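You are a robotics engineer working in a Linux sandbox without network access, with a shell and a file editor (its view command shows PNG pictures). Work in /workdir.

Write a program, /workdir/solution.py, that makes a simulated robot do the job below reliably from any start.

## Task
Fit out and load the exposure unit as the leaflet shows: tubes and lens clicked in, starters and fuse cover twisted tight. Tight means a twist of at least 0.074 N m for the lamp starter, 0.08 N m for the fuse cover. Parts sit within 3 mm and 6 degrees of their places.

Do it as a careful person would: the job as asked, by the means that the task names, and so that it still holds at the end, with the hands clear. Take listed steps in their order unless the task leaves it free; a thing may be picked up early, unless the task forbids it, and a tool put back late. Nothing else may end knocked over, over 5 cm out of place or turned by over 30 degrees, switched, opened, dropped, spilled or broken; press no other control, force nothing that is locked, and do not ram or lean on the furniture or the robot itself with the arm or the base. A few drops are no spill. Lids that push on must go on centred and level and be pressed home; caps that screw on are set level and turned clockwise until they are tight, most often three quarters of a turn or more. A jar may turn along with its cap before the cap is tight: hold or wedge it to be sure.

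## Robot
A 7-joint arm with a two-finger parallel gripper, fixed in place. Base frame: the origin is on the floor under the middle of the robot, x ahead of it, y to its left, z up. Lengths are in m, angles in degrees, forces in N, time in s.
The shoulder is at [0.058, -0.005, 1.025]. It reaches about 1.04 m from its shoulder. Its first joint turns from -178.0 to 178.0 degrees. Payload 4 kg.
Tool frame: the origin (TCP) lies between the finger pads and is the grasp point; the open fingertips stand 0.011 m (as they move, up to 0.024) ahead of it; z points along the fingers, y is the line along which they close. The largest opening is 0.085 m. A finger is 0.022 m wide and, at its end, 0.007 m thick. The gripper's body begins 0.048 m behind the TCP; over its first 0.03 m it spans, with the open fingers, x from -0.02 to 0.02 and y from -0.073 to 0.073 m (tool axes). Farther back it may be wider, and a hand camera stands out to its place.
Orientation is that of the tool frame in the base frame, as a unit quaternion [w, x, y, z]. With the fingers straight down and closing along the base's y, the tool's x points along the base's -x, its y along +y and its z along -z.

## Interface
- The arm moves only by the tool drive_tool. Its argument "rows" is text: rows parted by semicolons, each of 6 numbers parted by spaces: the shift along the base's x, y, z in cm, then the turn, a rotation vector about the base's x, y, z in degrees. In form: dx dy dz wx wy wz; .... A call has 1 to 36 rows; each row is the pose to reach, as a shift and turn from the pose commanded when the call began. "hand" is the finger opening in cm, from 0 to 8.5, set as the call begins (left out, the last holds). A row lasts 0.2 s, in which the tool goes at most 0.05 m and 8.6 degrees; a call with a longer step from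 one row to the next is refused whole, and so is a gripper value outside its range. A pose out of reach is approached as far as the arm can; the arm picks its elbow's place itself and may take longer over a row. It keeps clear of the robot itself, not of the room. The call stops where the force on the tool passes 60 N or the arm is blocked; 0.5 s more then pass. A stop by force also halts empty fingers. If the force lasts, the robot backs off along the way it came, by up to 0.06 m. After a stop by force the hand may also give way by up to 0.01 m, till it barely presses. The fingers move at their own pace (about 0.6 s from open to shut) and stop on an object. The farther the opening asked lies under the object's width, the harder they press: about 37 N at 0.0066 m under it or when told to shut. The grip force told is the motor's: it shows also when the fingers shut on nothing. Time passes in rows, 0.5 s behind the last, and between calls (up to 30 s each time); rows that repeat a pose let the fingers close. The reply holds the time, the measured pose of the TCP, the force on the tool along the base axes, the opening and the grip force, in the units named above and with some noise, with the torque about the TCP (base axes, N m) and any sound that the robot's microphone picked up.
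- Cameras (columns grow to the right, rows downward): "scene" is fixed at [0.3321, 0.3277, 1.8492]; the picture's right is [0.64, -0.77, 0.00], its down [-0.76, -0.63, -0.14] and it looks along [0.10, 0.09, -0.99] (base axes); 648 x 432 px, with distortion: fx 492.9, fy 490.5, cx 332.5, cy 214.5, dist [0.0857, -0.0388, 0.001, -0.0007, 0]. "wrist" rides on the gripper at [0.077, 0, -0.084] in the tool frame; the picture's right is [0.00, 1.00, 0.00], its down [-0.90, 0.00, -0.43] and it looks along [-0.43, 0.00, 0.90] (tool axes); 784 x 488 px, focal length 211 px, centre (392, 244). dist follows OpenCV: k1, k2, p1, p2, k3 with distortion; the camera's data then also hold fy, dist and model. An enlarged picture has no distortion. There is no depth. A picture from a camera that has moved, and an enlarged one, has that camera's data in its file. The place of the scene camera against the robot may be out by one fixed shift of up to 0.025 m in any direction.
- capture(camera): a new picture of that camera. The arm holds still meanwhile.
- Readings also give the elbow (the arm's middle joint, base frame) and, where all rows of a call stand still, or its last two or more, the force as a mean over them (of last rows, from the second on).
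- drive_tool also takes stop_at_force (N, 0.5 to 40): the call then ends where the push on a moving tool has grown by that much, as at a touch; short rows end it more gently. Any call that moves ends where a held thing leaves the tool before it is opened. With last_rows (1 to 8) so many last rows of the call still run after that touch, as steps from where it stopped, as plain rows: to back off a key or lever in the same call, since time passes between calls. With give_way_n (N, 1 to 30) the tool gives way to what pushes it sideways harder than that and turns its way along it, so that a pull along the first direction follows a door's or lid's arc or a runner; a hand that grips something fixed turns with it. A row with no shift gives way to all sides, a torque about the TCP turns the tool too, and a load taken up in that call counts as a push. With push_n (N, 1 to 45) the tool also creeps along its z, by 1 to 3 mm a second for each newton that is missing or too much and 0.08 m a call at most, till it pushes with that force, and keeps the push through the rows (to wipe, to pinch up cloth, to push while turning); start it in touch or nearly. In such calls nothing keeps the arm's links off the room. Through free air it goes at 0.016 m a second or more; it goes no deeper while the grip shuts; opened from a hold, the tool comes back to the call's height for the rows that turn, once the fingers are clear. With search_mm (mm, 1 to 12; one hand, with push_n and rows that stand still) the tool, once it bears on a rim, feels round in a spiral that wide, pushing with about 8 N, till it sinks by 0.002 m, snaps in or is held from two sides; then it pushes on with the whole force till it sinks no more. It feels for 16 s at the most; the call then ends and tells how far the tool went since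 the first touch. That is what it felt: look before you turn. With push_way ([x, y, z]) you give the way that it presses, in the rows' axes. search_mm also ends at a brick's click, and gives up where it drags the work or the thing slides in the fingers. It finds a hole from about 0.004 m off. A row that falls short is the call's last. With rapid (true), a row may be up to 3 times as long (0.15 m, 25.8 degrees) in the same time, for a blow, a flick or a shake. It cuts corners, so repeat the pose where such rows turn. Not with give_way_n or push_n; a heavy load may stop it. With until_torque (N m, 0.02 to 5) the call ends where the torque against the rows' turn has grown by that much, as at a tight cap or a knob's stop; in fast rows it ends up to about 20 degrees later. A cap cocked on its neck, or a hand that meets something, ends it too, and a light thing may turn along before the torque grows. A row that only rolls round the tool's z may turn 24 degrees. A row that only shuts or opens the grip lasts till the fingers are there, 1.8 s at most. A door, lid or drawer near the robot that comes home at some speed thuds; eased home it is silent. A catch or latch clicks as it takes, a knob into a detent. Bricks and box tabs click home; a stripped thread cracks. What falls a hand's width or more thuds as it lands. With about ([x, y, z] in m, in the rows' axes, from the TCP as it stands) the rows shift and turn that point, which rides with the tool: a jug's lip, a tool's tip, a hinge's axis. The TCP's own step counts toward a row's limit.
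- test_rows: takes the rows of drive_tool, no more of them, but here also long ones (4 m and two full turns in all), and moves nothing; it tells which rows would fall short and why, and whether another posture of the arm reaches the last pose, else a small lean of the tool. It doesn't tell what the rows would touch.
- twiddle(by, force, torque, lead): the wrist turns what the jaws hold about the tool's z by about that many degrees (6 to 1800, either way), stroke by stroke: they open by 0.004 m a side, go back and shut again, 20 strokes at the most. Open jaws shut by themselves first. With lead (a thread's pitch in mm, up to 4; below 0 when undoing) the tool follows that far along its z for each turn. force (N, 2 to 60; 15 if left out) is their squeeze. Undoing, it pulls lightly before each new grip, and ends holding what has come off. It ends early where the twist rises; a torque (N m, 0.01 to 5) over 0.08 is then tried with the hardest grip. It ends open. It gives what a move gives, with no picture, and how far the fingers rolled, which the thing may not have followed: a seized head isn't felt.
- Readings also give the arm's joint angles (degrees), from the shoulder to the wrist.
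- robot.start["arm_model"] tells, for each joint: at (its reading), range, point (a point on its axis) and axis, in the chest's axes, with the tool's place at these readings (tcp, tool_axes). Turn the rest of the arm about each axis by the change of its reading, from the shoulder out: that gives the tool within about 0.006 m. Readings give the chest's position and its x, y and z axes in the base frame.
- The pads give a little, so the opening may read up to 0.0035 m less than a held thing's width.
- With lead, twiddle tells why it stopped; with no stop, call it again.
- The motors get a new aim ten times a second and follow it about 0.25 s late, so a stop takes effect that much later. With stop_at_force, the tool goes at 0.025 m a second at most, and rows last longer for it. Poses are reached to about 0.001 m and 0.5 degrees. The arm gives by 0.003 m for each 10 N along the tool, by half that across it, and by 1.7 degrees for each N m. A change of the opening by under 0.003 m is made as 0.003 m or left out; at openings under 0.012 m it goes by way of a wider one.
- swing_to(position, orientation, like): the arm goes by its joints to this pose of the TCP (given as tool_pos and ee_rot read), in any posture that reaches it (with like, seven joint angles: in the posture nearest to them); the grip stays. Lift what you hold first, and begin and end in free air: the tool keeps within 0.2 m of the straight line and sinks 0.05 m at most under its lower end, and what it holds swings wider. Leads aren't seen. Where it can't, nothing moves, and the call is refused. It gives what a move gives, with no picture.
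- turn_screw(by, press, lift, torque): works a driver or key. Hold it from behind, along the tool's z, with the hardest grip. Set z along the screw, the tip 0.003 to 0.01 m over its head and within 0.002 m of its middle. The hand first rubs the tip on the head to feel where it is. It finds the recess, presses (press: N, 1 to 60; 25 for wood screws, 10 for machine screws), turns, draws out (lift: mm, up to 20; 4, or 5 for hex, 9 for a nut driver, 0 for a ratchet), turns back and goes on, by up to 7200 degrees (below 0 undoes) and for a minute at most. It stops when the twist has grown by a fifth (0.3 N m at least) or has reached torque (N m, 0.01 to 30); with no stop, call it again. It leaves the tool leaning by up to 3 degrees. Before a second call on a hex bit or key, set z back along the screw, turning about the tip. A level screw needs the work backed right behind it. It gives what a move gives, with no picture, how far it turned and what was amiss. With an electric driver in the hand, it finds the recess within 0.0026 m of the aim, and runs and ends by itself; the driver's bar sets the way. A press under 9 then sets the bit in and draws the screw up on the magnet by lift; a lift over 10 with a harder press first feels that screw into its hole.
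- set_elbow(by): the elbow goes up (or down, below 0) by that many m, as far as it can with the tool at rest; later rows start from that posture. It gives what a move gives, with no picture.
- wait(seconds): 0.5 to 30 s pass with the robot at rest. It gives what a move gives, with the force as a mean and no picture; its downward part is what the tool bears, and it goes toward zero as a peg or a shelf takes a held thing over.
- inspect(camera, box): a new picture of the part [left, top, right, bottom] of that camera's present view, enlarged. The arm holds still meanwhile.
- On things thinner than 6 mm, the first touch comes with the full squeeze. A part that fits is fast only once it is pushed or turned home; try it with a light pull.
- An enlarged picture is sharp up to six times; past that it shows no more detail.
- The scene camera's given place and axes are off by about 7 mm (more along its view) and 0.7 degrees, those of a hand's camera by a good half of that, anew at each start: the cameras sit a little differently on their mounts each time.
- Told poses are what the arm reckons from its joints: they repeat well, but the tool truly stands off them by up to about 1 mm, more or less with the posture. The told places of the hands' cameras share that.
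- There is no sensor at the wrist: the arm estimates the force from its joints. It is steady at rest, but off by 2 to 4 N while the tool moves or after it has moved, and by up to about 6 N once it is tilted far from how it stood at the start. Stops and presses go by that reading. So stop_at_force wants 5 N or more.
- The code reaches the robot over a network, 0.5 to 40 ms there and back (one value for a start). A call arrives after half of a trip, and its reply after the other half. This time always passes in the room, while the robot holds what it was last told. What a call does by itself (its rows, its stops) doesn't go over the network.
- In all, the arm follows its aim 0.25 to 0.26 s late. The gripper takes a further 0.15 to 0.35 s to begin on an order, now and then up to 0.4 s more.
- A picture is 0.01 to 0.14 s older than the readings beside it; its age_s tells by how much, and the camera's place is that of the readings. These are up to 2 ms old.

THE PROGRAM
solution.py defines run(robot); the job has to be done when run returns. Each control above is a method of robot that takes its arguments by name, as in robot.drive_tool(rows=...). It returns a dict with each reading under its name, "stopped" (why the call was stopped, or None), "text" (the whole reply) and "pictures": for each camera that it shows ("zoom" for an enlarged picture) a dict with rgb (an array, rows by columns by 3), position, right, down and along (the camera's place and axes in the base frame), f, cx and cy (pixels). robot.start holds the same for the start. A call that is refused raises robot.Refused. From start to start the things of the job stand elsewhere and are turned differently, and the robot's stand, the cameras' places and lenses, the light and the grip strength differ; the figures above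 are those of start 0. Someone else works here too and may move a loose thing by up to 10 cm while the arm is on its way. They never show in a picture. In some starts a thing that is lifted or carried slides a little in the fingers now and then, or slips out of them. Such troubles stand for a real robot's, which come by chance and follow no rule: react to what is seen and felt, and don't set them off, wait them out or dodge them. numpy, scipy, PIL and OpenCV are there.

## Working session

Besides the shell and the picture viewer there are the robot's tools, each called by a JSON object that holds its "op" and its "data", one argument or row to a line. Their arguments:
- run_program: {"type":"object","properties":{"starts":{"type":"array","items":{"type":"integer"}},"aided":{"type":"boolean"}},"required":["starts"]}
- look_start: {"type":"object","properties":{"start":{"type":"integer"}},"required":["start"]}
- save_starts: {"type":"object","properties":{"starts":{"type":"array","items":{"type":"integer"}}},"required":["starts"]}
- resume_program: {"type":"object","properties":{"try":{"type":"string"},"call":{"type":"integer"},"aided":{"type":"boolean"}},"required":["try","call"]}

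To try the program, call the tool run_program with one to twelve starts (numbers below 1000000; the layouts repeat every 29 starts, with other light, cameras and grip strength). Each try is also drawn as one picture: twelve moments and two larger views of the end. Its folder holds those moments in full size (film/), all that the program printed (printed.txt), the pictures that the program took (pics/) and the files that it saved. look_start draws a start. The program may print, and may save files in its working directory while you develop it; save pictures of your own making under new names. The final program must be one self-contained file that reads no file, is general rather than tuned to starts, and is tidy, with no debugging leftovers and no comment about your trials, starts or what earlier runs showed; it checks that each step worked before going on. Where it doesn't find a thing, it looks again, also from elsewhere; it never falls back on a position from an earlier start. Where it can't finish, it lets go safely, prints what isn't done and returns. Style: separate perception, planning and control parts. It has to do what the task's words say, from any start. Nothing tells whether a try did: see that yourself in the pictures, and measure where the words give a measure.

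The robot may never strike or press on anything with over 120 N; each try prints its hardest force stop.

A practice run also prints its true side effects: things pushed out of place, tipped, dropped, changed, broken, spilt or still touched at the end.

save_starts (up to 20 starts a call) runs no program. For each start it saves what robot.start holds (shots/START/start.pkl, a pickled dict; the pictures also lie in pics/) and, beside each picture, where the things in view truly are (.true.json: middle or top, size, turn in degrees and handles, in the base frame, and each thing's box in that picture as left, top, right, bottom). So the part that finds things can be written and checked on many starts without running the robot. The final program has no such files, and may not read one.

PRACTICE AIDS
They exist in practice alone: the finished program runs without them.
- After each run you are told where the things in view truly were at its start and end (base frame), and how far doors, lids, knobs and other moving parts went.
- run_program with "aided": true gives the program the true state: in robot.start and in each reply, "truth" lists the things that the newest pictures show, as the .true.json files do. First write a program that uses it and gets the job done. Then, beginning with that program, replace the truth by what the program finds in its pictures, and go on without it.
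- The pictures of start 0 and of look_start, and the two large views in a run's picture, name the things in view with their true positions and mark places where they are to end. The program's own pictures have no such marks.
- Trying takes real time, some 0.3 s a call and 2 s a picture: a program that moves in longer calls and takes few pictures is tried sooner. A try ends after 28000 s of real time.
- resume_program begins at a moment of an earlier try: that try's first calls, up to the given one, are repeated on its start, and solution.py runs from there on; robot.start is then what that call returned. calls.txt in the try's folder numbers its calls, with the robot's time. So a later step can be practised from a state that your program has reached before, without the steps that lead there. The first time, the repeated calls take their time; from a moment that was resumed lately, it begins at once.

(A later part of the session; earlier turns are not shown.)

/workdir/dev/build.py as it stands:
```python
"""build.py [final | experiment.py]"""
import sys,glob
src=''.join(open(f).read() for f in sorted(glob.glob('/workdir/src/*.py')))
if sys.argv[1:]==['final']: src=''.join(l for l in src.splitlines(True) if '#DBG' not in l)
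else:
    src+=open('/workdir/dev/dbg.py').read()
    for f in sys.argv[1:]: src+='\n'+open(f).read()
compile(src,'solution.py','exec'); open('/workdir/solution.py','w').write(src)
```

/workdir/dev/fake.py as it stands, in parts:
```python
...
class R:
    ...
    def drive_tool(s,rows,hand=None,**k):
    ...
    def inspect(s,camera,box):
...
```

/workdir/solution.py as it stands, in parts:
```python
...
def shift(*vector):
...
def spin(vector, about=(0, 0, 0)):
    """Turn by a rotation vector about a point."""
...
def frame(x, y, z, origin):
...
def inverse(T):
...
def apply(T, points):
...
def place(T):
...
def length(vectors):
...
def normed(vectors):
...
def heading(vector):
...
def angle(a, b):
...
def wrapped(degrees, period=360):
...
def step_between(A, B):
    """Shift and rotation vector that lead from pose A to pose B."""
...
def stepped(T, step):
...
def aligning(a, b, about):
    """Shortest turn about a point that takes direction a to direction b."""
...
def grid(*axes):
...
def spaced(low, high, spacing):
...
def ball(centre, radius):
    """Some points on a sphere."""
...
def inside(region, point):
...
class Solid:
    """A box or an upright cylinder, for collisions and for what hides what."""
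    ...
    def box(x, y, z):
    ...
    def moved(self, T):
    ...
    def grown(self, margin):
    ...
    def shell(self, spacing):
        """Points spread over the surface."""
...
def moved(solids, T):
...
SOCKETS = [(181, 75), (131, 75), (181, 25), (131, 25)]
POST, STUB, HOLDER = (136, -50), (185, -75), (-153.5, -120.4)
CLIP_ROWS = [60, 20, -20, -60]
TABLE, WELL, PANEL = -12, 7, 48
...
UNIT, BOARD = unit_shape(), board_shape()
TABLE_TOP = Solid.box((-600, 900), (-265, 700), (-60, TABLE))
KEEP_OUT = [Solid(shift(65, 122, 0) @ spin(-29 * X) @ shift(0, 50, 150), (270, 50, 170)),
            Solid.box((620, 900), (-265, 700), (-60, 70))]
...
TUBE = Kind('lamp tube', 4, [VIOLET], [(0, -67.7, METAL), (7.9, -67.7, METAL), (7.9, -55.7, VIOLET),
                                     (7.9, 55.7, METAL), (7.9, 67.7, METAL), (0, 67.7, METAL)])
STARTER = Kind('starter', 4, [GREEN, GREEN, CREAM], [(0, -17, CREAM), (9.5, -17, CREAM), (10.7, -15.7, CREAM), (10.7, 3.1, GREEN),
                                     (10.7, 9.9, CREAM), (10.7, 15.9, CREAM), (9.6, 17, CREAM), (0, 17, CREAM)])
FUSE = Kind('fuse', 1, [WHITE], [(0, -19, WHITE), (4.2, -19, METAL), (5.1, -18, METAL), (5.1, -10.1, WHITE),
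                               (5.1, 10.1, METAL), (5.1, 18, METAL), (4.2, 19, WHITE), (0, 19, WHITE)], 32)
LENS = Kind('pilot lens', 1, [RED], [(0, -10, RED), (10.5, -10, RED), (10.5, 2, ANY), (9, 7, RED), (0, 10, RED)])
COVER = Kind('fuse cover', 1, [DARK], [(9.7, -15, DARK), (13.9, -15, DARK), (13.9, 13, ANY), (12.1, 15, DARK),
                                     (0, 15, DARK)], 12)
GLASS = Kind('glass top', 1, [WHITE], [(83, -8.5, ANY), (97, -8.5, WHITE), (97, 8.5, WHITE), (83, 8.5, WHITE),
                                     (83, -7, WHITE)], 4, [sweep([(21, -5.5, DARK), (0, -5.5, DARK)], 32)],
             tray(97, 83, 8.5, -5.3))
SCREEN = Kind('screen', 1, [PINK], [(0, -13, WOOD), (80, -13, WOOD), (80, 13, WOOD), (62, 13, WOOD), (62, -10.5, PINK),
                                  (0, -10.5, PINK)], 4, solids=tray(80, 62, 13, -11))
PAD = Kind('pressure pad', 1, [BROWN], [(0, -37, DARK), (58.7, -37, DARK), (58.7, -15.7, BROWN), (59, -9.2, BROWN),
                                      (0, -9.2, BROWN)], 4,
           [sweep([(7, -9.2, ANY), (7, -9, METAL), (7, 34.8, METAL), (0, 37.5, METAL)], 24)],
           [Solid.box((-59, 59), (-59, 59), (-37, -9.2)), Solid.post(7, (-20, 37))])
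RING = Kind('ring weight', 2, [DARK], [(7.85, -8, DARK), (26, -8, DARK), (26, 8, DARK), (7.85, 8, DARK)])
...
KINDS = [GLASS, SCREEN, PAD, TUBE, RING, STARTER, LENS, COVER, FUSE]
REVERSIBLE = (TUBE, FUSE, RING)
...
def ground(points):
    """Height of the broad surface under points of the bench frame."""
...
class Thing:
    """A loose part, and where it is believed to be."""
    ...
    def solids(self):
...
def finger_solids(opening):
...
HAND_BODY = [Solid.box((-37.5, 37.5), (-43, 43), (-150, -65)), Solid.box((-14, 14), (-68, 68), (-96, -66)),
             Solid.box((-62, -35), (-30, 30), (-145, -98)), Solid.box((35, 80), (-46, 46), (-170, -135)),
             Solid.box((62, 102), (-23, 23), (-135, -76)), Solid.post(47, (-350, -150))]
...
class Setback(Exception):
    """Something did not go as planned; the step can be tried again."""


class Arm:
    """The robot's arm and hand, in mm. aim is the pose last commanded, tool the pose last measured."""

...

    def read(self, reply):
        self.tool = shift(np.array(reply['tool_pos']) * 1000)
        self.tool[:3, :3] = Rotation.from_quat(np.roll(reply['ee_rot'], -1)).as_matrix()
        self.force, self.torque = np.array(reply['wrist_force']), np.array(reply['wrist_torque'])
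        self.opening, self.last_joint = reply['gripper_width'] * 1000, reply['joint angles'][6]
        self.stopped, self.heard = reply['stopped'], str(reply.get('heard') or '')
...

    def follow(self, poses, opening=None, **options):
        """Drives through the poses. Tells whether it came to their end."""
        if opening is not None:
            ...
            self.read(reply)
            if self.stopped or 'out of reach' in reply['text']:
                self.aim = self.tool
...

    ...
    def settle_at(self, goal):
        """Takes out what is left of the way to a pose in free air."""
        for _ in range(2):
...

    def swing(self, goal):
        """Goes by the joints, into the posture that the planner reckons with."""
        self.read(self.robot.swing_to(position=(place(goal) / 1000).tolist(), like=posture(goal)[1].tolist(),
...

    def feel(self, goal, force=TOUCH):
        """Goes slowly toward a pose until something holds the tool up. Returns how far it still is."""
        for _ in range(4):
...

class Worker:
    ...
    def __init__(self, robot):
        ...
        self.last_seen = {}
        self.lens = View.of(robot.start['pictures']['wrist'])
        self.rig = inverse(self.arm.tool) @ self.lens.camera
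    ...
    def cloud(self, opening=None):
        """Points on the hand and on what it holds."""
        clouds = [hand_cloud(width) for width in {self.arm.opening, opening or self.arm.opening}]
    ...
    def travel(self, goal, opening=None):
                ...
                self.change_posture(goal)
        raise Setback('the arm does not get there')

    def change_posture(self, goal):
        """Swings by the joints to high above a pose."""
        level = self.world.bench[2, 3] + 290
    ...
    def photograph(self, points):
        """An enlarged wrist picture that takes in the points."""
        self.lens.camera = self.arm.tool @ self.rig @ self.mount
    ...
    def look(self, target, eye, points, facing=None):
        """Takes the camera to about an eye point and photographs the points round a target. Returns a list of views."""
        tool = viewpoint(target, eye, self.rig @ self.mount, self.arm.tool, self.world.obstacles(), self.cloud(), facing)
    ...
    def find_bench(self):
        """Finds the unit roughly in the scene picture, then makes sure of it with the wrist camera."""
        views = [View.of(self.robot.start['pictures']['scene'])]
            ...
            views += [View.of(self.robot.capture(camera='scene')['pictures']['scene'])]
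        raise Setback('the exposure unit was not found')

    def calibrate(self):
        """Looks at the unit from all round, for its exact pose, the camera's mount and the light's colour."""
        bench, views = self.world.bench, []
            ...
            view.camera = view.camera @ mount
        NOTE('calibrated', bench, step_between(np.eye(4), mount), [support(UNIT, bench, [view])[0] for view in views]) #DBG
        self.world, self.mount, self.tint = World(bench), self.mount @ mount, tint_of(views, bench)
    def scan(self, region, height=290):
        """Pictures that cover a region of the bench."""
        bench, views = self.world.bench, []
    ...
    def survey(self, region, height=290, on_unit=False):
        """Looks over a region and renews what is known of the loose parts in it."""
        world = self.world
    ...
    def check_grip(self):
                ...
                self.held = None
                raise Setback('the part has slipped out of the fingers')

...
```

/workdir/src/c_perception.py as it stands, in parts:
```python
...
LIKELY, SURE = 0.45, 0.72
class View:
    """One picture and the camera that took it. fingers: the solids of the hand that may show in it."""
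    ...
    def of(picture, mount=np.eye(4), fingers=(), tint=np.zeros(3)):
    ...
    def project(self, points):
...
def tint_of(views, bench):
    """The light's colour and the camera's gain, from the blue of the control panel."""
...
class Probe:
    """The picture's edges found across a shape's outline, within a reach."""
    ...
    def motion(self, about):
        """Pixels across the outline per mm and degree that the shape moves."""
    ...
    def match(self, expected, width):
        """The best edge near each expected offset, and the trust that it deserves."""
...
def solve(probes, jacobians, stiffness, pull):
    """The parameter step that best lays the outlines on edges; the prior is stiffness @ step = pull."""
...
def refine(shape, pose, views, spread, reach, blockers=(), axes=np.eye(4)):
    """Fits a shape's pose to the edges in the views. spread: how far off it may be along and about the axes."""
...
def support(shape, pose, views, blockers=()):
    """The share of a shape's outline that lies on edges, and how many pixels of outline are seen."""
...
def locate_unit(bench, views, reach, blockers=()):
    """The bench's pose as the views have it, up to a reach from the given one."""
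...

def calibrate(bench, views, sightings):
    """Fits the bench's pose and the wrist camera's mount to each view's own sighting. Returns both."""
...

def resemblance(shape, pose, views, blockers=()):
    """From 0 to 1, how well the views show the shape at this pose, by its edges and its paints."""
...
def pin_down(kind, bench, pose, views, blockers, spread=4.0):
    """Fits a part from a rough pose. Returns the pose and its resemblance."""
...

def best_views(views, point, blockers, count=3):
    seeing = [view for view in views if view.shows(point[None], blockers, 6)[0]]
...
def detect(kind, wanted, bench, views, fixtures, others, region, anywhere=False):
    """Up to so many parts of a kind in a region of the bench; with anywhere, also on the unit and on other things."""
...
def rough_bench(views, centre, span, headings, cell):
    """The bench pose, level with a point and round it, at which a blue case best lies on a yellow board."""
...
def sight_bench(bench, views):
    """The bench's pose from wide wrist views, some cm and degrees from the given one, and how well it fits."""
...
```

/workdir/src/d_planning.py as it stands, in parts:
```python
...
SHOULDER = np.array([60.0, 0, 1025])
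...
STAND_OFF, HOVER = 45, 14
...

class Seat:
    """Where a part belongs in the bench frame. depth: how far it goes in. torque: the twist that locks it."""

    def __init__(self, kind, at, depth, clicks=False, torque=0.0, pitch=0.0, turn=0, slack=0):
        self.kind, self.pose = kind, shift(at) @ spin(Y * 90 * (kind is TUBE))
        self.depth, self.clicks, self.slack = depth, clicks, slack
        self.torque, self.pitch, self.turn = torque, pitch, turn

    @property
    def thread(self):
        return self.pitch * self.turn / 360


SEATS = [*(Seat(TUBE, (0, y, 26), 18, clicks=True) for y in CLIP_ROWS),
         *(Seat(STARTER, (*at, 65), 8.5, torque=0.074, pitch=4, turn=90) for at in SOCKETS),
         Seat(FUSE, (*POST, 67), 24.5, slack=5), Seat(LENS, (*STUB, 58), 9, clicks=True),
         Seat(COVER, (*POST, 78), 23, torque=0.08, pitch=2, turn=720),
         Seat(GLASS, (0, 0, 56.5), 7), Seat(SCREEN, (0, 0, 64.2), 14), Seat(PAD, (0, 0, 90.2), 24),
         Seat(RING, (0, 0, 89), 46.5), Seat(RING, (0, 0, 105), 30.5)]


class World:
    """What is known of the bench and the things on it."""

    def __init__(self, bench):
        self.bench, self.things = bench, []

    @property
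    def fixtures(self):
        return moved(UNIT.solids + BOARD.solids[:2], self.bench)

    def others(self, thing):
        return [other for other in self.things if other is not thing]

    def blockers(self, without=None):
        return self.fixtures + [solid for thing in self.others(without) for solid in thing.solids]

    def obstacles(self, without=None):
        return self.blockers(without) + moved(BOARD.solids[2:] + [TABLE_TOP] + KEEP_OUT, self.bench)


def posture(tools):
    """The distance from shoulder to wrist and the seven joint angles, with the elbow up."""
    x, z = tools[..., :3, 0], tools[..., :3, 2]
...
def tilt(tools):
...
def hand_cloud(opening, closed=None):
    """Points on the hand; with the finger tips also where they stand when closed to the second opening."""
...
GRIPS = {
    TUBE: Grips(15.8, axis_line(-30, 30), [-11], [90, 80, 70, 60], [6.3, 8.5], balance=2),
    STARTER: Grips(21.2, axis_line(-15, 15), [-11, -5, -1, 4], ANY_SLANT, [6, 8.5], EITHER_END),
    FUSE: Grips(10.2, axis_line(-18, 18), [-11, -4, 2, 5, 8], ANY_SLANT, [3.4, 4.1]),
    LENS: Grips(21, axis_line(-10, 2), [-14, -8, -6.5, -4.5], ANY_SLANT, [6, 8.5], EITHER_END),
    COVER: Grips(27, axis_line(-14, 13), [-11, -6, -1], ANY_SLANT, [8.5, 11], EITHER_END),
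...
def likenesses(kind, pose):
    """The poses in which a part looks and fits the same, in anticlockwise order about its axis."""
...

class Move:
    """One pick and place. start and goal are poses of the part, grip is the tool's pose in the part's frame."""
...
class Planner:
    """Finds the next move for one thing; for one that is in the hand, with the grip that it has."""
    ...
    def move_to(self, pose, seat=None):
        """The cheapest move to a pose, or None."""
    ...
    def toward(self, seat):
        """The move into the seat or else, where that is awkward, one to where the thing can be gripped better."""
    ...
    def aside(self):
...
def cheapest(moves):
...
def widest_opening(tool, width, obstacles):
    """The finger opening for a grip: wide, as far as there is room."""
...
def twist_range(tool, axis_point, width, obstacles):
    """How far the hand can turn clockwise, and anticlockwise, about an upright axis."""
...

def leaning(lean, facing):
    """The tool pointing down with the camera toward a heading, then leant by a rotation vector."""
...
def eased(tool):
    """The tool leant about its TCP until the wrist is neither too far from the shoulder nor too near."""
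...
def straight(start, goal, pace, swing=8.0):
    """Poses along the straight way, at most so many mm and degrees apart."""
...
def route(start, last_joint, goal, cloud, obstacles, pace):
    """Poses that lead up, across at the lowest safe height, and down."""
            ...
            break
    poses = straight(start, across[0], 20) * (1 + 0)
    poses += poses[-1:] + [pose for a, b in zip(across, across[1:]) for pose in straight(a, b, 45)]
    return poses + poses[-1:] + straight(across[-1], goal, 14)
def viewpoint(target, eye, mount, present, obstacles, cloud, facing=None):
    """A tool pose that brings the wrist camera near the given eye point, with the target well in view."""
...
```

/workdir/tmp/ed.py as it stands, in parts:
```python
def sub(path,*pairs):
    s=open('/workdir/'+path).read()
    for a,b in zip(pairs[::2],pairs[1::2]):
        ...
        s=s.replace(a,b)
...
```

```bash
cd /workdir; cat > src/e_control.py <<'E'


# =====================================================================================
# Control
# =====================================================================================

WORK_AREA = ((-560, 660), (-250, 135))
TOUCH, HARDEST_PUSH = 6, 47


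class Setback(Exception):
    """Something did not go as planned; the step can be tried again."""


class Arm:
    """The robot's arm and hand, in mm. aim is the pose last commanded, tool the pose last measured."""

    def __init__(self, robot):
        self.robot = robot
        self.read(robot.start)

    def read(self, reply):
        self.tool = shift(np.array(reply['tool_pos']) * 1000)
        self.tool[:3, :3] = Rotation.from_quat(np.roll(reply['ee_rot'], -1)).as_matrix()
        self.aim, self.joints, self.opening = self.tool, reply['joint angles'], reply['gripper_width'] * 1000
        self.force, self.torque = np.array(reply['wrist_force']), np.array(reply['wrist_torque'])
        self.stopped, self.heard = reply['stopped'], str(reply.get('heard') or '')
        LOG(self, reply) #DBG

    def follow(self, poses, opening=None, **options):
        """Drives through the poses. Tells whether it came to their end."""
        if opening is not None:
            options['hand'] = float(np.clip(opening / 10, 0, 8.5))
        for first in range(0, len(poses), 36):
            batch = poses[first:first + 36]
            steps = [step_between(self.aim, pose) * np.repeat([0.1, 1], 3) for pose in batch]
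            reply = self.robot.drive_tool(rows='; '.join(' '.join(f'{v:.3f}' for v in step) for step in steps), **options)
            self.read(reply)
            if self.stopped or 'out of reach' in reply['text']:
                return False
            self.aim = batch[-1]
        return True

    def slide(self, goal, pace=10, **options):
        return self.follow(straight(self.aim, goal, pace, 0.8 * min(pace, 10)), **options)

    def set_hand(self, opening):
        self.follow([self.aim], opening)

    def miss(self, goal):
        step = step_between(self.tool, goal)
        return max(length(step[:3]), length(step[3:]) * 1.5)

    def settle_at(self, goal):
        """Takes out what is left of the way to a pose in free air."""
        for _ in range(2):
            if 1.5 < self.miss(goal) < 25:
                self.slide(goal)
        return self.miss(goal) < 3

    def swing(self, goal):
        """Goes by the joints, into the posture that the planner reckons with."""
        self.read(self.robot.swing_to(position=(place(goal) / 1000).tolist(), like=posture(goal)[1].tolist(),
                                      orientation=np.roll(Rotation.from_matrix(goal[:3, :3]).as_quat(), 1).tolist()))

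    def raise_elbow(self):
        self.read(self.robot.set_elbow(by=0.3))

    def feel(self, goal, force=TOUCH):
        """Goes slowly toward a pose until something holds the tool up. Returns how far it still is."""
        way, start = normed(place(goal) - place(self.tool)), self.force
        for _ in range(5):
            before = self.tool
            if self.slide(goal, 3, stop_at_force=force) or (place(self.tool) - place(before)) @ way < 1.5:
                break
            if (place(goal) - place(self.tool)) @ way < 1 or length(self.force - start) > 2 * force:
                break
        return (place(goal) - place(self.tool)) @ way


class Carrier:
    """Takes the hand, and what it holds, about the bench."""

    def __init__(self, robot):
        self.robot, self.arm, self.world = robot, Arm(robot), None
        self.held = self.grip = None

    def cloud(self, opening=None):
        """Points on the hand and on what it holds."""
        clouds = [hand_cloud(width) for width in {self.arm.opening, opening or self.arm.opening}]
        if self.held:
            clouds += [solid.shell(9) for solid in moved(self.held.kind.shape.solids, inverse(self.grip))]
        return np.vstack(clouds)

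    def travel(self, goal, opening=None):
        arm = self.arm
        for again in (False, True):
            is_far = length((place(goal) - place(arm.tool))[:2]) > 50
            obstacles = self.world.obstacles(self.held) + [self.world.canopy] * bool(is_far)
            arm.follow(route(arm.aim, arm.joints[6], goal, self.cloud(opening), obstacles, 28 if self.held else 42), opening)
            stopped = arm.stopped
            self.check_grip()
            if stopped:
                raise Setback(f'the arm was stopped on its way ({stopped})')
            if arm.settle_at(goal):
                return
            if not again:
                self.change_posture(goal)
        raise Setback('the arm does not get there')

    def change_posture(self, goal):
        """Swings by the joints to high above a pose."""
        level = self.world.bench[2, 3] + 290
        self.arm.slide(eased(shift(Z * max(level - self.arm.aim[2, 3], 0)) @ self.arm.aim), 25)
        try:
            self.arm.swing(eased(shift(Z * max(level - goal[2, 3], 0)) @ goal))
        except self.robot.Refused:
            self.arm.raise_elbow()

    def check_grip(self):
        if self.held:
            self.held.pose = self.arm.tool @ inverse(self.grip)
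            if self.arm.opening < GRIPS[self.held.kind].width - 4.5:
                self.world.forget(self.held)
                self.held = None
                raise Setback('the part has slipped out of the fingers')


class Scout(Carrier):
    """Takes the wrist camera about and keeps what is known of the world up to date."""

    def __init__(self, robot):
        super().__init__(robot)
        self.wide = View.of(robot.start['pictures']['wrist'])
        self.rig = inverse(self.arm.tool) @ self.wide.camera
        self.mount, self.tint = np.eye(4), np.zeros(3)

    def photograph(self, points):
        """An enlarged wrist picture that takes in the points."""
        self.wide.camera = self.arm.tool @ self.rig @ self.mount
        full = np.array(self.wide.rgb.shape[1::-1])
        pixels = np.clip(self.wide.project(points), 0, full)
        size = full * np.clip((np.ptp(pixels, axis=0) / full).max(), 1 / 6, 0.99)
        corner = np.clip((pixels.min(0) + pixels.max(0) - size) / 2, 0, full - size - 0.01)
        reply = self.robot.inspect(camera='wrist', box=[*corner.tolist(), *(corner + size).tolist()])
        hand = moved(finger_solids(self.arm.opening) + HAND_BODY[:2], self.arm.tool)
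        SHOT(self, reply) #DBG
        return View.of(reply['pictures']['zoom'], self.mount, [solid.grown(1) for solid in hand], self.tint)

    def look(self, target, eye, points, facing=None):
        """Takes the camera to about an eye point and photographs the points round a target. Returns a list of views."""
        tool = viewpoint(target, eye, self.rig @ self.mount, self.arm.tool, self.world.obstacles() + [self.world.canopy],
                         self.cloud(85), facing)
        if tool is None:
            return []
        self.travel(tool, 85)
        if abs(self.arm.joints[2]) > 22:
            self.arm.raise_elbow()
        return [self.photograph(points)]

    def find_bench(self):
        """Finds the unit roughly in the scene picture, then makes sure of it with the wrist camera."""
        picture = self.robot.start['pictures']['scene']
        self.arm.raise_elbow()
        for turn in (40, -80, 120):
            bench = rough_bench([View.of(picture)], Z * (SHOULDER[2] - 275), 1000, np.arange(0, 360, 4), 10)
            self.world = World(bench)
            middle, corners = apply(bench, [50, -40, 20]), apply(bench, grid([-330, 430], [-220, 130], [0]))
            views = [view for x in (-60, 160) for view in self.look(middle, apply(bench, [x, -160, 400]), corners)]
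            self.world.bench, fit = sight_bench(bench, views) if views else (bench, 0)
            NOTE('bench', self.world.bench, fit) #DBG
            if fit > 0.38:
                return
            self.arm.slide(shift(30 * Z) @ spin(Z * turn, SHOULDER) @ self.arm.aim, 40)
            picture = self.robot.capture(camera='scene')['pictures']['scene']
        raise Setback('the exposure unit was not found')

    def calibrate(self):
        """Looks at the unit from all round, for its exact pose, the camera's mount and the light's colour."""
        bench, views = self.world.bench, []
        target, corners = apply(bench, [55, 0, PANEL]), apply(bench, grid([-120, 222], [-120, 120], [0, PANEL]))
        outward = heading(target - SHOULDER)
        for side, slope, roll in ((0, 12, -110), (-60, 32, -100), (0, 40, 0), (0, 12, 0), (60, 32, 100), (0, 12, 110)):
            eye = target + 270 * (spin(Z * (outward + side)) @ spin(Y * -slope))[:3, 2]
            views += self.look(target, eye, corners, outward + roll)
        self.world.bench, mount = calibration(bench, views)
        for view in views:
            view.camera = view.camera @ mount
        self.mount, self.tint = self.mount @ mount, tint_of(views, self.world.bench)
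        NOTE('calibrated', self.world.bench, step_between(np.eye(4), mount), [support(UNIT, self.world.bench, [view])[0] for view in views]) #DBG

    def scan(self, region, height):
        """Pictures that cover a region of the bench."""
        bench, views = self.world.bench, []
        half = np.array([0.56, 0.5]) * height
        xs, ys = (spaced(min(low + h, (low + high) / 2), max(high - h, (low + high) / 2), 2 * h + 10)
                  for (low, high), h in zip(region, half * [0.7, 0.65]))
        xs = xs[::-1] if apply(inverse(bench), place(self.arm.tool))[0] > xs.mean() else xs
        for y in ys:
            for x in xs:
                corners = apply(bench, grid(x + half[0] * np.r_[-1, 1], y + half[1] * np.r_[-1, 1], [0, 30]))
                views += self.look(apply(bench, [x, y, 0]), apply(bench, [x, y - 40, height]), corners, heading(bench[:3, 1]))
            xs = xs[::-1]
        return views

    def survey(self, region, height=290, anywhere=False):
        """Looks over a region and renews what is known of the loose parts in it."""
        world, views = self.world, self.scan(region, height)
        for thing in world.loose():
            near = best_views(views, place(thing.pose), world.blockers(thing))
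            if near and inside(region, world.local(place(thing.pose))):
                thing.pose, thing.score = pin_down(thing.kind, world.bench, thing.pose, near, world.blockers(thing))
                if thing.score < SURE:
                    world.forget(thing)
        for kind in KINDS:
            if world.missing(kind):
                world.things += detect(kind, world.missing(kind), world.bench, views, world.fixtures,
                                       world.things + world.phantoms(kind), region, anywhere)
        NOTE('survey', self) #DBG

    def survey_round(self, point):
        region = [(max(at - 170, low), min(at + 170, high)) for at, (low, high) in zip(self.world.local(point), WORK_AREA)]
        self.survey(region, anywhere=True)

    def search(self, kind):
        """Looks for a part where one was last seen, then everywhere, then everywhere from nearer."""
        world = self.world
        for point in [place(thing.pose) for thing in world.forgotten if thing.kind is kind][-1:]:
            self.survey_round(point)
        for height, anywhere in ((290, False), (215, True)):
            if not world.loose(kind):
                self.survey(WORK_AREA, height, anywhere)

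    def examine(self, thing):
        """Looks closely at a thing from three sides and corrects its pose."""
        world, kind, centre = self.world, thing.kind, place(thing.pose)
        distance, size, views = 175 + kind.shape.radius, kind.shape.radius + 25, []
        for side in (0, 120, -120):
            eye = centre + distance * (spin(Z * (heading(centre - SHOULDER) + side)) @ spin(Y * -24))[:3, 2]
            views += self.look(centre, eye, ball(centre, size), heading(centre - SHOULDER))
        region = [(at - size, at + size) for at in world.local(centre)[:2]]
        found = detect(kind, 1, world.bench, views, world.fixtures, world.others(thing), region, True)
        found.append(Thing(kind, *pin_down(kind, world.bench, thing.pose, views, world.blockers(thing))))
        best = max(found, key=lambda each: each.score)
        NOTE('examined', thing, found) #DBG
        if best.score < LIKELY + 0.05:
            world.forget(thing, doubted=True)
            raise Setback(f'the {kind.name} is not where it was seen')
        thing.pose, thing.score = best.pose, best.score
E
cat > src/f_handling.py <<'E'


class Fitter(Scout):
    """Picks up the parts and fits them."""

    def pick(self, move):
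        arm, thing, width = self.arm, move.thing, GRIPS[move.thing.kind].width
        tool = move.start @ move.grip
        self.travel(tool @ shift(-STAND_OFF * Z), widest_opening(tool, width, self.world.obstacles(thing)))
        view = self.photograph(outline_of(thing.kind, thing.pose, 12))
        pose, score = follow_up(thing.kind, thing.pose, [view], self.world.blockers(thing))
        NOTE('stand-off', step_between(thing.pose, pose), score) #DBG
        if score < LIKELY:
            raise Setback(f'the {thing.kind.name} has moved')
        tool, thing.pose = pose @ inverse(thing.pose) @ tool, pose
        arm.slide(tool @ shift(-(STAND_OFF - 8) * Z))
        if arm.feel(tool) > 2.5:
            raise Setback(f'something is in the way to the {thing.kind.name}')
        arm.set_hand(0)
        if abs(arm.opening - width) > 3.5:
            raise Setback(f'the fingers did not close on the {thing.kind.name}')
        self.held, self.grip = thing, move.grip
        self.check_grip()

    def line_up(self, move):
        """Measures how the part sits in the fingers and where it has to go. Returns the part's goal."""
        world, thing = self.world, self.held
        thing.pose = self.arm.tool @ inverse(self.grip)
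        view = self.photograph(np.vstack([outline_of(thing.kind, pose, 14) for pose in (thing.pose, move.goal)]))
        pose, score = in_hand(thing.kind, thing.pose, self.arm.tool, [view], world.blockers(thing))
        NOTE('in hand', step_between(inverse(self.grip), inverse(self.arm.tool) @ pose), score, Thing(thing.kind, pose)) #DBG
        if score < LIKELY:
            raise Setback(f'the {thing.kind.name} sits askew in the fingers')
        thing.pose, self.grip = pose, inverse(pose) @ self.arm.tool
        target = move.goal
        if move.seat:
            target = seat_seen(move.seat, world, thing, [view])
            NOTE('seat', step_between(move.goal, target)[:3]) #DBG
        return nearest_likeness(thing.kind, target, pose)

    def bring(self, move):
        """Carries the part to just over its goal. Returns the tool's pose for the part at the goal."""
        depth, goal = move.seat.depth if move.seat else 0, move.goal
        for rise in (HOVER + 25, HOVER):
            self.travel(shift(Z * (depth + rise)) @ goal @ self.grip)
            goal = self.line_up(move)
            if length(step_between(move.grip, self.grip)) > 4:
                move = Planner(self.world, self.held, self.grip).move_to(goal, move.seat)
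                if move is None:
                    raise Setback(f'the {self.held.kind.name} has slid in the fingers')
                if length(step_between(move.goal, goal)[3:]) > 25:
                    return self.bring(move)
                goal = move.goal
        self.arm.slide(shift(Z * (depth + 4)) @ goal @ self.grip, 5)
        return goal @ self.grip

    def insert(self, seat, tool):
        """Lowers the part into its seat, feeling round for it if it catches on the rim."""
        arm, tool = self.arm, shift(Z * seat.slack) @ tool
        left = arm.feel(shift(-2 * Z) @ tool) - 2
        NOTE('felt', left, step_between(tool, arm.tool)) #DBG
        if left > seat.stroke + 2 and not seat.kind.square:
            arm.follow([arm.aim], push_n=8, push_way=[0, 0, -1], search_mm=3)
            tool = shift((place(arm.tool) - place(tool)) * [1, 1, 0]) @ tool
            left = arm.feel(shift(-2 * Z) @ tool) - 2
            NOTE('searched', left) #DBG
        self.check_grip()
        if left > seat.stroke + 2:
            raise Setback(f'the {seat.kind.name} does not go in')

    def press_home(self):
        """Presses harder and harder until the part clicks."""
        arm, clicked = self.arm, False
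        for _ in range(14):
            arm.slide(shift(-2.5 * Z) @ arm.aim, 1.3)
            clicked = clicked or bool(arm.heard)
            if arm.stopped or arm.force[2] > (14 if clicked else HARDEST_PUSH):
                break
        arm.slide(shift(Z * (arm.tool[2, 3] - arm.aim[2, 3])) @ arm.aim, 5)
        return clicked

    def tighten(self, seat):
        """Turns the part clockwise, stroke by stroke, until it resists with more than the torque asked for."""
        arm, width, turned = self.arm, GRIPS[seat.kind].width, 0
        obstacles, centre = self.world.obstacles(self.held), place(self.held.pose)
        for _ in range(14):
            ahead, back = twist_range(arm.aim, centre, width, obstacles)
            if ahead < min(seat.turn - turned + 30, ahead + back - 20):
                arm.set_hand(width + 8)
                arm.follow(twist(arm.aim, centre, -back, 0))
                arm.set_hand(0)
                ahead += back
            start = arm.tool
            arm.follow(twist(arm.aim, centre, ahead, seat.pitch), until_torque=seat.torque + 0.04)
            turned += twisted_by(start, arm.tool, ahead)
            NOTE('turned', turned, ahead, back) #DBG
            self.check_grip()
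            if arm.stopped and turned > 0.7 * seat.turn:
                return True
            if turned > seat.turn + 400:
                break
        return False

    def release(self):
        arm = self.arm
        if self.held:
            self.held.pose, self.held = arm.tool @ inverse(self.grip), None
        arm.set_hand(arm.opening + 9)
        arm.slide(eased(arm.aim @ shift(-STAND_OFF * Z)))

    def confirm(self, thing, seat):
        """Tells whether the part that was let go is seen in its seat."""
        view = self.photograph(outline_of(thing.kind, thing.pose, 14))
        blockers = self.world.blockers(thing)
        pose, score = pin_down(thing.kind, self.world.bench, thing.pose, [view], blockers)
        if score > LIKELY:
            thing.pose = pose
        NOTE('confirm', thing, score, seat.miss(self.world.bench, pose)) #DBG
        return score > LIKELY and seat.miss(self.world.bench, pose) < 1

    def choose(self, seat):
        """The part to take for a seat: one that is already there, else the handiest."""
        if not self.world.loose(seat.kind):
            self.search(seat.kind)
        things = self.world.loose(seat.kind)
        if not things:
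            raise Setback(f'no {seat.kind.name} was found')
        nearest = min(things, key=lambda thing: seat.miss(self.world.bench, thing.pose))
        move = cheapest(Planner(self.world, thing).toward(seat) for thing in things)
        return move.thing if move and seat.miss(self.world.bench, nearest.pose) > 8 else nearest

    def handle(self, thing, seat):
        """Makes one move with a part: into its seat or to where it can be gripped better."""
        self.examine(thing)
        move = Planner(self.world, thing).toward(seat)
        NOTE(move) #DBG
        if move is None:
            raise Setback(f'there is no way to take the {thing.kind.name}')
        self.pick(move)
        tool = self.bring(move)
        if move.seat is None:
            self.arm.feel(shift(-3 * Z) @ tool)
            return self.release()
        self.insert(seat, tool)
        is_fast = self.press_home() if seat.clicks else self.tighten(seat) if seat.torque else True
        self.release()
        thing.fitted = self.confirm(thing, seat) and is_fast

    def recover(self):
        """Puts down what the hand holds, gets clear and looks at the place of the trouble."""
        arm, trouble = self.arm, place(self.arm.tool)
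        if self.held:
            arm.feel(shift(30 * Z) @ arm.aim, 10)
            move = Planner(self.world, self.held, self.grip).aside()
            if move:
                self.travel(shift(Z * 30) @ move.goal @ self.grip)
            arm.feel(shift(-Z * (45 if move else 250)) @ arm.aim)
        if arm.tool[2, 3] < self.world.bench[2, 3] + 130:
            self.release()
        self.survey_round(trouble)

    def fill(self, seat):
        """Tries until a part is fitted in the seat. Tells whether it is."""
        thing, troubled = None, False
        for _ in range(12):
            try:
                if troubled:
                    self.recover()
                troubled = False
                thing = thing if thing in self.world.things else self.choose(seat)
                self.handle(thing, seat)
                if thing.fitted:
                    return True
            except Setback as setback:
                NOTE('SETBACK', setback) #DBG
                troubled, self.trouble = True, setback
        return False

    def park(self):
        self.arm.slide(eased(shift(Z * max(self.world.bench[2, 3] + 280 - self.arm.aim[2, 3], 0)) @ self.arm.aim), 25)


def run(robot):
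    fitter = Fitter(robot)
    _S['w'] = fitter #DBG
    fitter.find_bench()
    fitter.calibrate()
    fitter.survey(WORK_AREA)
    for seat in SEATS:
        NOTE('SEAT', seat.kind.name, SEATS.index(seat)) #DBG
        if not fitter.fill(seat):
            print('Not done:', seat.kind.name)
            break
    fitter.park()
E
cat > tmp/e.py <<'E'
from ed import *
between('src/c_perception.py','def calibrate(','def resemblance(','''def adjust(bench, views, sightings):
    """Fits the bench's pose and the wrist camera's mount to each view's own sighting. Returns both."""
    spread = np.r_[20, 20, 20, 0.01, 0.01, 5, 6, 6, 6, 1, 1, 1, np.tile([0.25] * 3 + [0.03] * 3, len(views))]
    probes = [Probe(view, UNIT, seen, 0.5) for view, seen in zip(views, sightings)]
    matches = [probe.match(np.zeros(probe.count), 1.5) for probe in probes]
    mount = np.eye(4)
    for _ in range(3):
        A, b = np.diag(spread ** -2), np.zeros(len(spread))
        b[6:12] = step_between(mount, np.eye(4)) / spread[6:12] ** 2
        for k, (view, seen, probe, (offsets, trust)) in enumerate(zip(views, sightings, probes, matches)):
            J = np.zeros((probe.count, len(spread)))
            J[:, :6] = probe.motion(place(seen))
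            J[:, 6:12] = J[:, 12 + 6 * k:18 + 6 * k] = -probe.motion(view.eye) @ np.kron(np.eye(2), view.camera[:3, :3])
            expected = view.camera @ inverse(view.camera @ mount) @ bench
            weighted = J.T * (trust * probe.weight)
            A, b = A + weighted @ J, b + weighted @ (offsets - J[:, :6] @ step_between(seen, expected))
        step = np.linalg.solve(A, b)
        bench, mount = stepped(bench, step[:6]), stepped(mount, step[6:12])
    return bench, mount


def calibration(bench, views):
    """The bench's exact pose and the error of the wrist camera's mount, from views all round the unit."""
    sightings = [locate_unit(bench, [view], 12) for view in views]
    for _ in range(2):
        supports = np.array([support(UNIT, seen, [view])[0] for seen, view in zip(sightings, views)])
        good = np.flatnonzero(supports > 0.8 * np.median(supports))
        bench, mount = adjust(bench, [views[k] for k in good], [sightings[k] for k in good])
        sightings = [locate_unit(view.camera @ inverse(view.camera @ mount) @ bench, [view], 2) for view in views]
    return bench, mount


''')
sub('src/c_perception.py',"def best_views(",'''def follow_up(kind, pose, views, blockers):
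    """Fits a part that may have crept a little along the ground. Returns the pose and its resemblance."""
    pose = refine(kind.shape, pose, views, (3, 3, 0.2, 0.3, 0.3, np.degrees(3 / kind.shape.radius)), 3, blockers)
    return pose, resemblance(kind.shape, pose, views, blockers)


def in_hand(kind, pose, tool, views, blockers):
    """Fits a part between the fingers, where it may have slid or swung. Returns the pose and its resemblance."""
    twist = min(np.degrees(2 / kind.shape.radius), 3)

    def fit(start, slide):
        found = refine(kind.shape, start, views, (slide, 0.7, slide, twist / 2, 2 * twist, twist), 2.5, blockers, tool)
        return found, resemblance(kind.shape, found, views, blockers)

    fits = [fit(pose, 1.0)]
    slides = grid(spaced(-12, 12, 1.5), [0], spaced(-6, 15, 1.5)) @ tool[:3, :3].T
    for swing in np.array([0, 1, -1, 2, -2, 3, -3, 4, -4]) * 3 * twist:
        if max(score for _, score in fits) > SURE:
            break
        start = spin(tool[:3, 1] * swing, place(tool) + 15 * tool[:3, 2]) @ pose
        fits.append(fit(search(kind.shape, start, views, np.c_[slides, 0 * slides], 1.5, blockers), 3.0))
    return max(fits, key=lambda each: each[1])


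def seat_seen(seat, world, held, views):
    """The pose of a seat as the views have it: on the unit or, for a weight, on the pad's pin."""
    blockers = [solid for thing in world.things for solid in thing.solids]
    if seat.kind is RING:
        pad = next(thing for thing in world.things if thing.kind is PAD)
        pose = refine(PAD.shape, pad.pose, views, (1, 1, 0.2, 0.2, 0.2, 1), 1.5, [s for t in world.others(pad) for s in t.solids])
        return shift((place(pose) - place(world.bench)) * [1, 1, 0]) @ world.bench @ seat.pose
    return refine(UNIT, world.bench, views, (1, 1, 0.1, 0.01, 0.01, 0.1), 2, blockers) @ seat.pose


def outline_of(kind, pose, margin):
    """Points that a picture must take in to show a part and a margin round it."""
    return np.vstack([solid.grown(margin).shell(25) for solid in moved(kind.shape.solids, pose)])


def best_views(''')
between('src/d_planning.py','class Seat:','def posture(','''class Seat:
    """Where a part belongs in the bench frame.

    depth: how far the part goes in. stroke: the last of that way, which takes a press or a twist.
    torque, turn: the twist that locks it. slack: the last of the way, which it may drop.
    """

    def __init__(self, kind, at, depth, stroke=0.0, torque=0.0, turn=0, slack=0):
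        self.kind, self.pose = kind, shift(at) @ spin(Y * 90 * (kind is TUBE))
        self.depth, self.stroke, self.torque, self.turn, self.slack = depth, stroke, torque, turn, slack
        self.clicks, self.pitch = stroke > 0 and not turn, stroke * 360 / max(turn, 1)

    def miss(self, bench, pose):
        """How far a part is from the seat; under 1 it is in it."""
        step = step_between(pose, nearest_likeness(self.kind, bench @ self.pose, pose))
        return max(length(step[:3]) / 2.6, length(step[3:]) / min(np.degrees(2.6 / self.kind.shape.radius), 5))


SEATS = [*(Seat(TUBE, (0, y, 26), 18, stroke=10) for y in CLIP_ROWS),
         *(Seat(STARTER, (*at, 65), 8.5, stroke=1, torque=0.074, turn=90) for at in SOCKETS),
         Seat(FUSE, (*POST, 67), 24.5, slack=5), Seat(LENS, (*STUB, 58), 9, stroke=2),
         Seat(COVER, (*POST, 78), 23, stroke=4, torque=0.08, turn=720),
         Seat(GLASS, (0, 0, 56.5), 7), Seat(SCREEN, (0, 0, 64.2), 14), Seat(PAD, (0, 0, 90.2), 24),
         Seat(RING, (0, 0, 89), 46.5), Seat(RING, (0, 0, 105), 30.5)]


class World:
    """What is known of the bench and the things on it."""

    def __init__(self, bench):
        self.bench, self.things, self.forgotten, self.doubted = bench, [], [], []

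    @property
    def fixtures(self):
        return moved(UNIT.solids + BOARD.solids[:2], self.bench)

    @property
    def canopy(self):
        """The room that any loose part may take, wherever it has been moved to."""
        return Solid.box((-700, 800), (-300, 200), (-20, 72)).moved(self.bench)

    def local(self, point):
        return apply(inverse(self.bench), point)

    def loose(self, kind=None):
        return [thing for thing in self.things if not thing.fitted and kind in (None, thing.kind)]

    def missing(self, kind):
        return kind.count - sum(thing.kind is kind for thing in self.things)

    def forget(self, thing, doubted=False):
        self.things.remove(thing)
        self.forgotten.append(thing)
        self.doubted += [thing] * doubted

    def phantoms(self, kind):
        """What was twice taken for such a part and was none at a close look."""
        doubted = [thing for thing in self.doubted if thing.kind is kind]
        return [a for a in doubted if sum(length(place(a.pose) - place(b.pose)) < 12 for b in doubted) > 1]

    def others(self, thing):
        return [other for other in self.things if other is not thing]

    def blockers(self, without=None):
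        return self.fixtures + [solid for thing in self.others(without) for solid in thing.solids]

    def obstacles(self, without=None):
        return self.blockers(without) + moved(BOARD.solids[2:] + [TABLE_TOP] + KEEP_OUT, self.bench)


''')
sub('src/d_planning.py',"class Move:",'''def nearest_likeness(kind, pose, present):
    """The likeness of a pose that takes the least turn from the present one."""
    if kind.square:
        return min(likenesses(kind, pose), key=lambda each: length(step_between(present, each)[3:]))
    axis = pose[:3, 2] * (np.sign(pose[:3, 2] @ present[:3, 2]) if kind in REVERSIBLE else 1)
    return shift(place(pose) - place(present)) @ aligning(present[:3, 2], axis, place(present)) @ present


class Move:''',"def leaning(",'''def twist(tool, axis_point, degrees, pitch):
    """Poses that turn the tool clockwise about an upright axis, going down with a thread's pitch."""
    angles = np.linspace(0, degrees, int(abs(degrees) / 7.5) + 2)[1:]
    return [shift(-Z * pitch * a / 360) @ spin(-Z * a, axis_point) @ tool for a in angles]


def twisted_by(start, end, most):
    """The clockwise turn about the upright between two poses, known to be from about 0 to most."""
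    turn = end[:3, :3] @ start[:3, :3].T
    return most / 2 + wrapped(-heading(turn[:, 0]) - most / 2)


def leaning(''',"    poses = straight(start, across[0], 20) * (1 + 0)\n","    poses = straight(start, across[0], 20)\n")
E
cd tmp; python e.py; cd ..; cat > dev/dbg.py <<'E'


import json as _json, time as _time, pickle as _pickle, traceback as _tb
np.set_printoptions(precision=2,suppress=True,linewidth=200,legacy='1.25')
_S=dict(call=0,pic=0,truth=None,shots=[],w=None,log=[],setbacks=[],t=0)
_KN={'lamp tube':TUBE,'lamp starter':STARTER,'cartridge fuse':FUSE,'pilot lens':LENS,'fuse cover':COVER,'glass top':GLASS,'coated screen':SCREEN,'pressure pad':PAD,'ring weight':RING}
def DEBUG(*a): pass
def _p(*a):
    if 'f' not in _S: _S['f']=open('log.txt','w',buffering=1)
    print(*a,file=_S['f'])
def _b(T):
    w=_S['w']
    return T if w is None or w.world is None else inverse(w.world.bench)@T
def LOG(arm,reply):
    _S['call']+=1; _S['t']=reply['t']
    extra=[l for l in reply['text'].split('\n') if l.split(':')[0] not in ('t','tool_pos','ee_rot','wrist_force','wrist_torque','gripper_width','gripper_force','joint angles','elbow','chest position','chest axes',"joints allow a turn about the tool's z of",'mean force','stops so far')]
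    _p('      #%d t%.0f'%(_S['call']-1,reply['t']),place(_b(arm.tool)).round(1),'F',arm.force.round(1),'T',arm.torque.round(3).tolist(),'w%.1f g%.0f'%(arm.opening,reply['gripper_force']),np.round(reply['joint angles']).astype(int),*extra)
def SHOT(w,reply):
    _S['call']+=1; _S['pic']+=1; _S['truth']=reply.get('truth'); _S['w']=w
    _p('      #%d pic %d'%(_S['call']-1,_S['pic']-1))
    _S['shots'].append(dict(call=_S['call']-1,tool=w.arm.tool,opening=w.arm.opening,mount=w.mount,tint=w.tint,bench=w.world and w.world.bench,truth=_S['truth'],
        things=[(t.kind.name,t.pose,t.fitted,t is w.held) for t in (w.world.things if w.world else [])],grip=w.grip))
def DUMP(): _pickle.dump(_S['shots'],open('shots.pkl','wb'))
def TRUE(kind,pose,truth=None):
    l=[t for t in (truth or _S['truth'] or []) if _KN.get(t['name']) is kind]
    if not l: return ''
    t=min(l,key=lambda t:length(np.array(t['centre'])*1000-place(pose))); B=_S['w'].world.bench
    return 'err %s true tilt %s yaw %.0f'%(((place(pose)-np.array(t['centre'])*1000)@B[:3,:3]).round(1),t['tilt'],wrapped(t['yaw']-heading(B[:3,0])))
def _fmt(a):
    if isinstance(a,Thing):
        T=_b(a.pose); return '<%s %s ax %s s%.2f %s>'%(a.kind.name.split()[-1],place(T).round(1),T[:3,2].round(2) if not a.kind.square else '%.1f/%.1f'%(angle(T[:3,2],Z),wrapped(heading(T[:3,0]),90)),a.score,TRUE(a.kind,a.pose))
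    if isinstance(a,Move):
        return 'move %s cost %.1f tilt %d->%d goal %s %s grip %s q7 %d->%d'%(a.thing.kind.name,a.cost,tilt(a.start@a.grip),tilt(a.goal@a.grip),place(_b(a.goal)).round(),'seat' if a.seat else 'stage',place(a.grip).round(1),posture(a.start@a.grip)[1][6],posture(a.goal@a.grip)[1][6])
    if isinstance(a,Scout):
        tr=[t for s in _S['shots'][::-1][:14] for t in s['truth'] or []]; old=_S['truth']; _S['truth']=tr
        r=''.join('\n   '+_fmt(t) for t in a.world.things if not t.fitted); _S['truth']=old; return r
    if isinstance(a,np.ndarray) and a.shape==(4,4): return '%s yaw %.2f'%(place(a).round(1),heading(a[:3,0]))
    if isinstance(a,list) and a and isinstance(a[0],float): return str(np.array(a))
    if isinstance(a,list): return ' '.join(map(_fmt,a))
    if isinstance(a,float): return '%.2f'%a
    return str(a)
def NOTE(*a):
    if a[0]=='SETBACK': _S['setbacks'].append('#%d %s'%(_S['call'],a[1]))
    _p('*','[%.0f]'%_time.process_time(),*map(_fmt,a))
_run=run
def run(robot):
    try: (globals().get('experiment') or _run)(robot)
    except Exception: _p(_tb.format_exc()); print(_tb.format_exc()[-500:])
    finally:
        DUMP(); w=_S['w']
        print('fitted',sum(t.fitted for t in w.world.things),'calls',_S['call'],'pics',_S['pic'],'cpu %.0f'%_time.process_time(),'|','; '.join(_S['setbacks'])[:600])
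E
sed -i "s/MAXTRY//" src/f_handling.py; python dev/build.py; python -c "
import solution"; python -m pyflakes solution.py 2>/dev/null | head
```

```text
(no output)
```

{"op": "run_program", "data": {
  "starts": [10],
  "aided": true
}}

```text
start 10: the program ran to its end; ended at 743 s after 488 calls; force stops 0; side effects: none; picture: runs/014_start10/film.png
truly, at the start (base frame, m): ring weight middle [0.195, 0.386, 0.76], turned -45.0 degrees; ring weight middle [0.12, 0.413, 0.76], turned -40.0 degrees; cartridge fuse middle [0.305, 0.326, 0.771], turned -45.0 degrees; glass top middle [0.328, 0.491, 0.768], turned -45.0 degrees; coated screen middle [0.757, 0.086, 0.765], turned -45.0 degrees; pressure pad middle [0.742, -0.153, 0.789], turned -119.0 degrees; lamp tube middle [0.376, 0.227, 0.764], turned -45.0 degrees; lamp tube middle [0.496, 0.107, 0.764], turned -45.0 degrees; lamp tube middle [0.343, 0.194, 0.764], turned -45.0 degrees; lamp tube middle [0.463, 0.074, 0.764], turned -45.0 degrees; lamp starter middle [0.619, 0.063, 0.763], turned -34.0 degrees; lamp starter middle [0.632, -0.033, 0.763], turned 60.0 degrees; lamp starter middle [0.533, 0.001, 0.763], turned 43.0 degrees; lamp starter middle [0.566, -0.043, 0.763], turned 83.0 degrees; fuse cover middle [0.164, 0.46, 0.767], turned 155.0 degrees; pilot lens middle [0.24, 0.342, 0.762], turned -45.0 degrees
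truly, at the end (base frame, m): ring weight middle [0.196, 0.387, 0.76], turned -45.0 degrees; ring weight middle [0.121, 0.414, 0.76], turned -40.0 degrees; cartridge fuse middle [0.306, 0.327, 0.771], turned -45.0 degrees; glass top middle [0.329, 0.491, 0.768], turned -45.0 degrees; coated screen middle [0.758, 0.086, 0.765], turned -45.0 degrees; pressure pad middle [0.743, -0.152, 0.789], turned -119.0 degrees; lamp tube middle [0.377, 0.228, 0.764], turned -45.0 degrees; lamp tube middle [0.509, 0.321, 0.784], turned 129.0 degrees; lamp tube middle [0.449, 0.254, 0.778], turned 138.0 degrees; lamp tube middle [0.529, 0.343, 0.778], turned -42.0 degrees; lamp starter middle [0.621, 0.062, 0.762], turned -23.0 degrees; lamp starter middle [0.633, -0.03, 0.762], turned 83.0 degrees; lamp starter middle [0.534, 0.004, 0.763], turned 105.0 degrees; lamp starter middle [0.568, -0.041, 0.763], turned 54.0 degrees; fuse cover middle [0.165, 0.46, 0.767], turned 155.0 degrees; pilot lens middle [0.241, 0.342, 0.762], turned -45.0 degrees
Not done: lamp tube
fitted 2 calls 489 pics 119 cpu 48 | #440 something is in the way to the lamp tube
```

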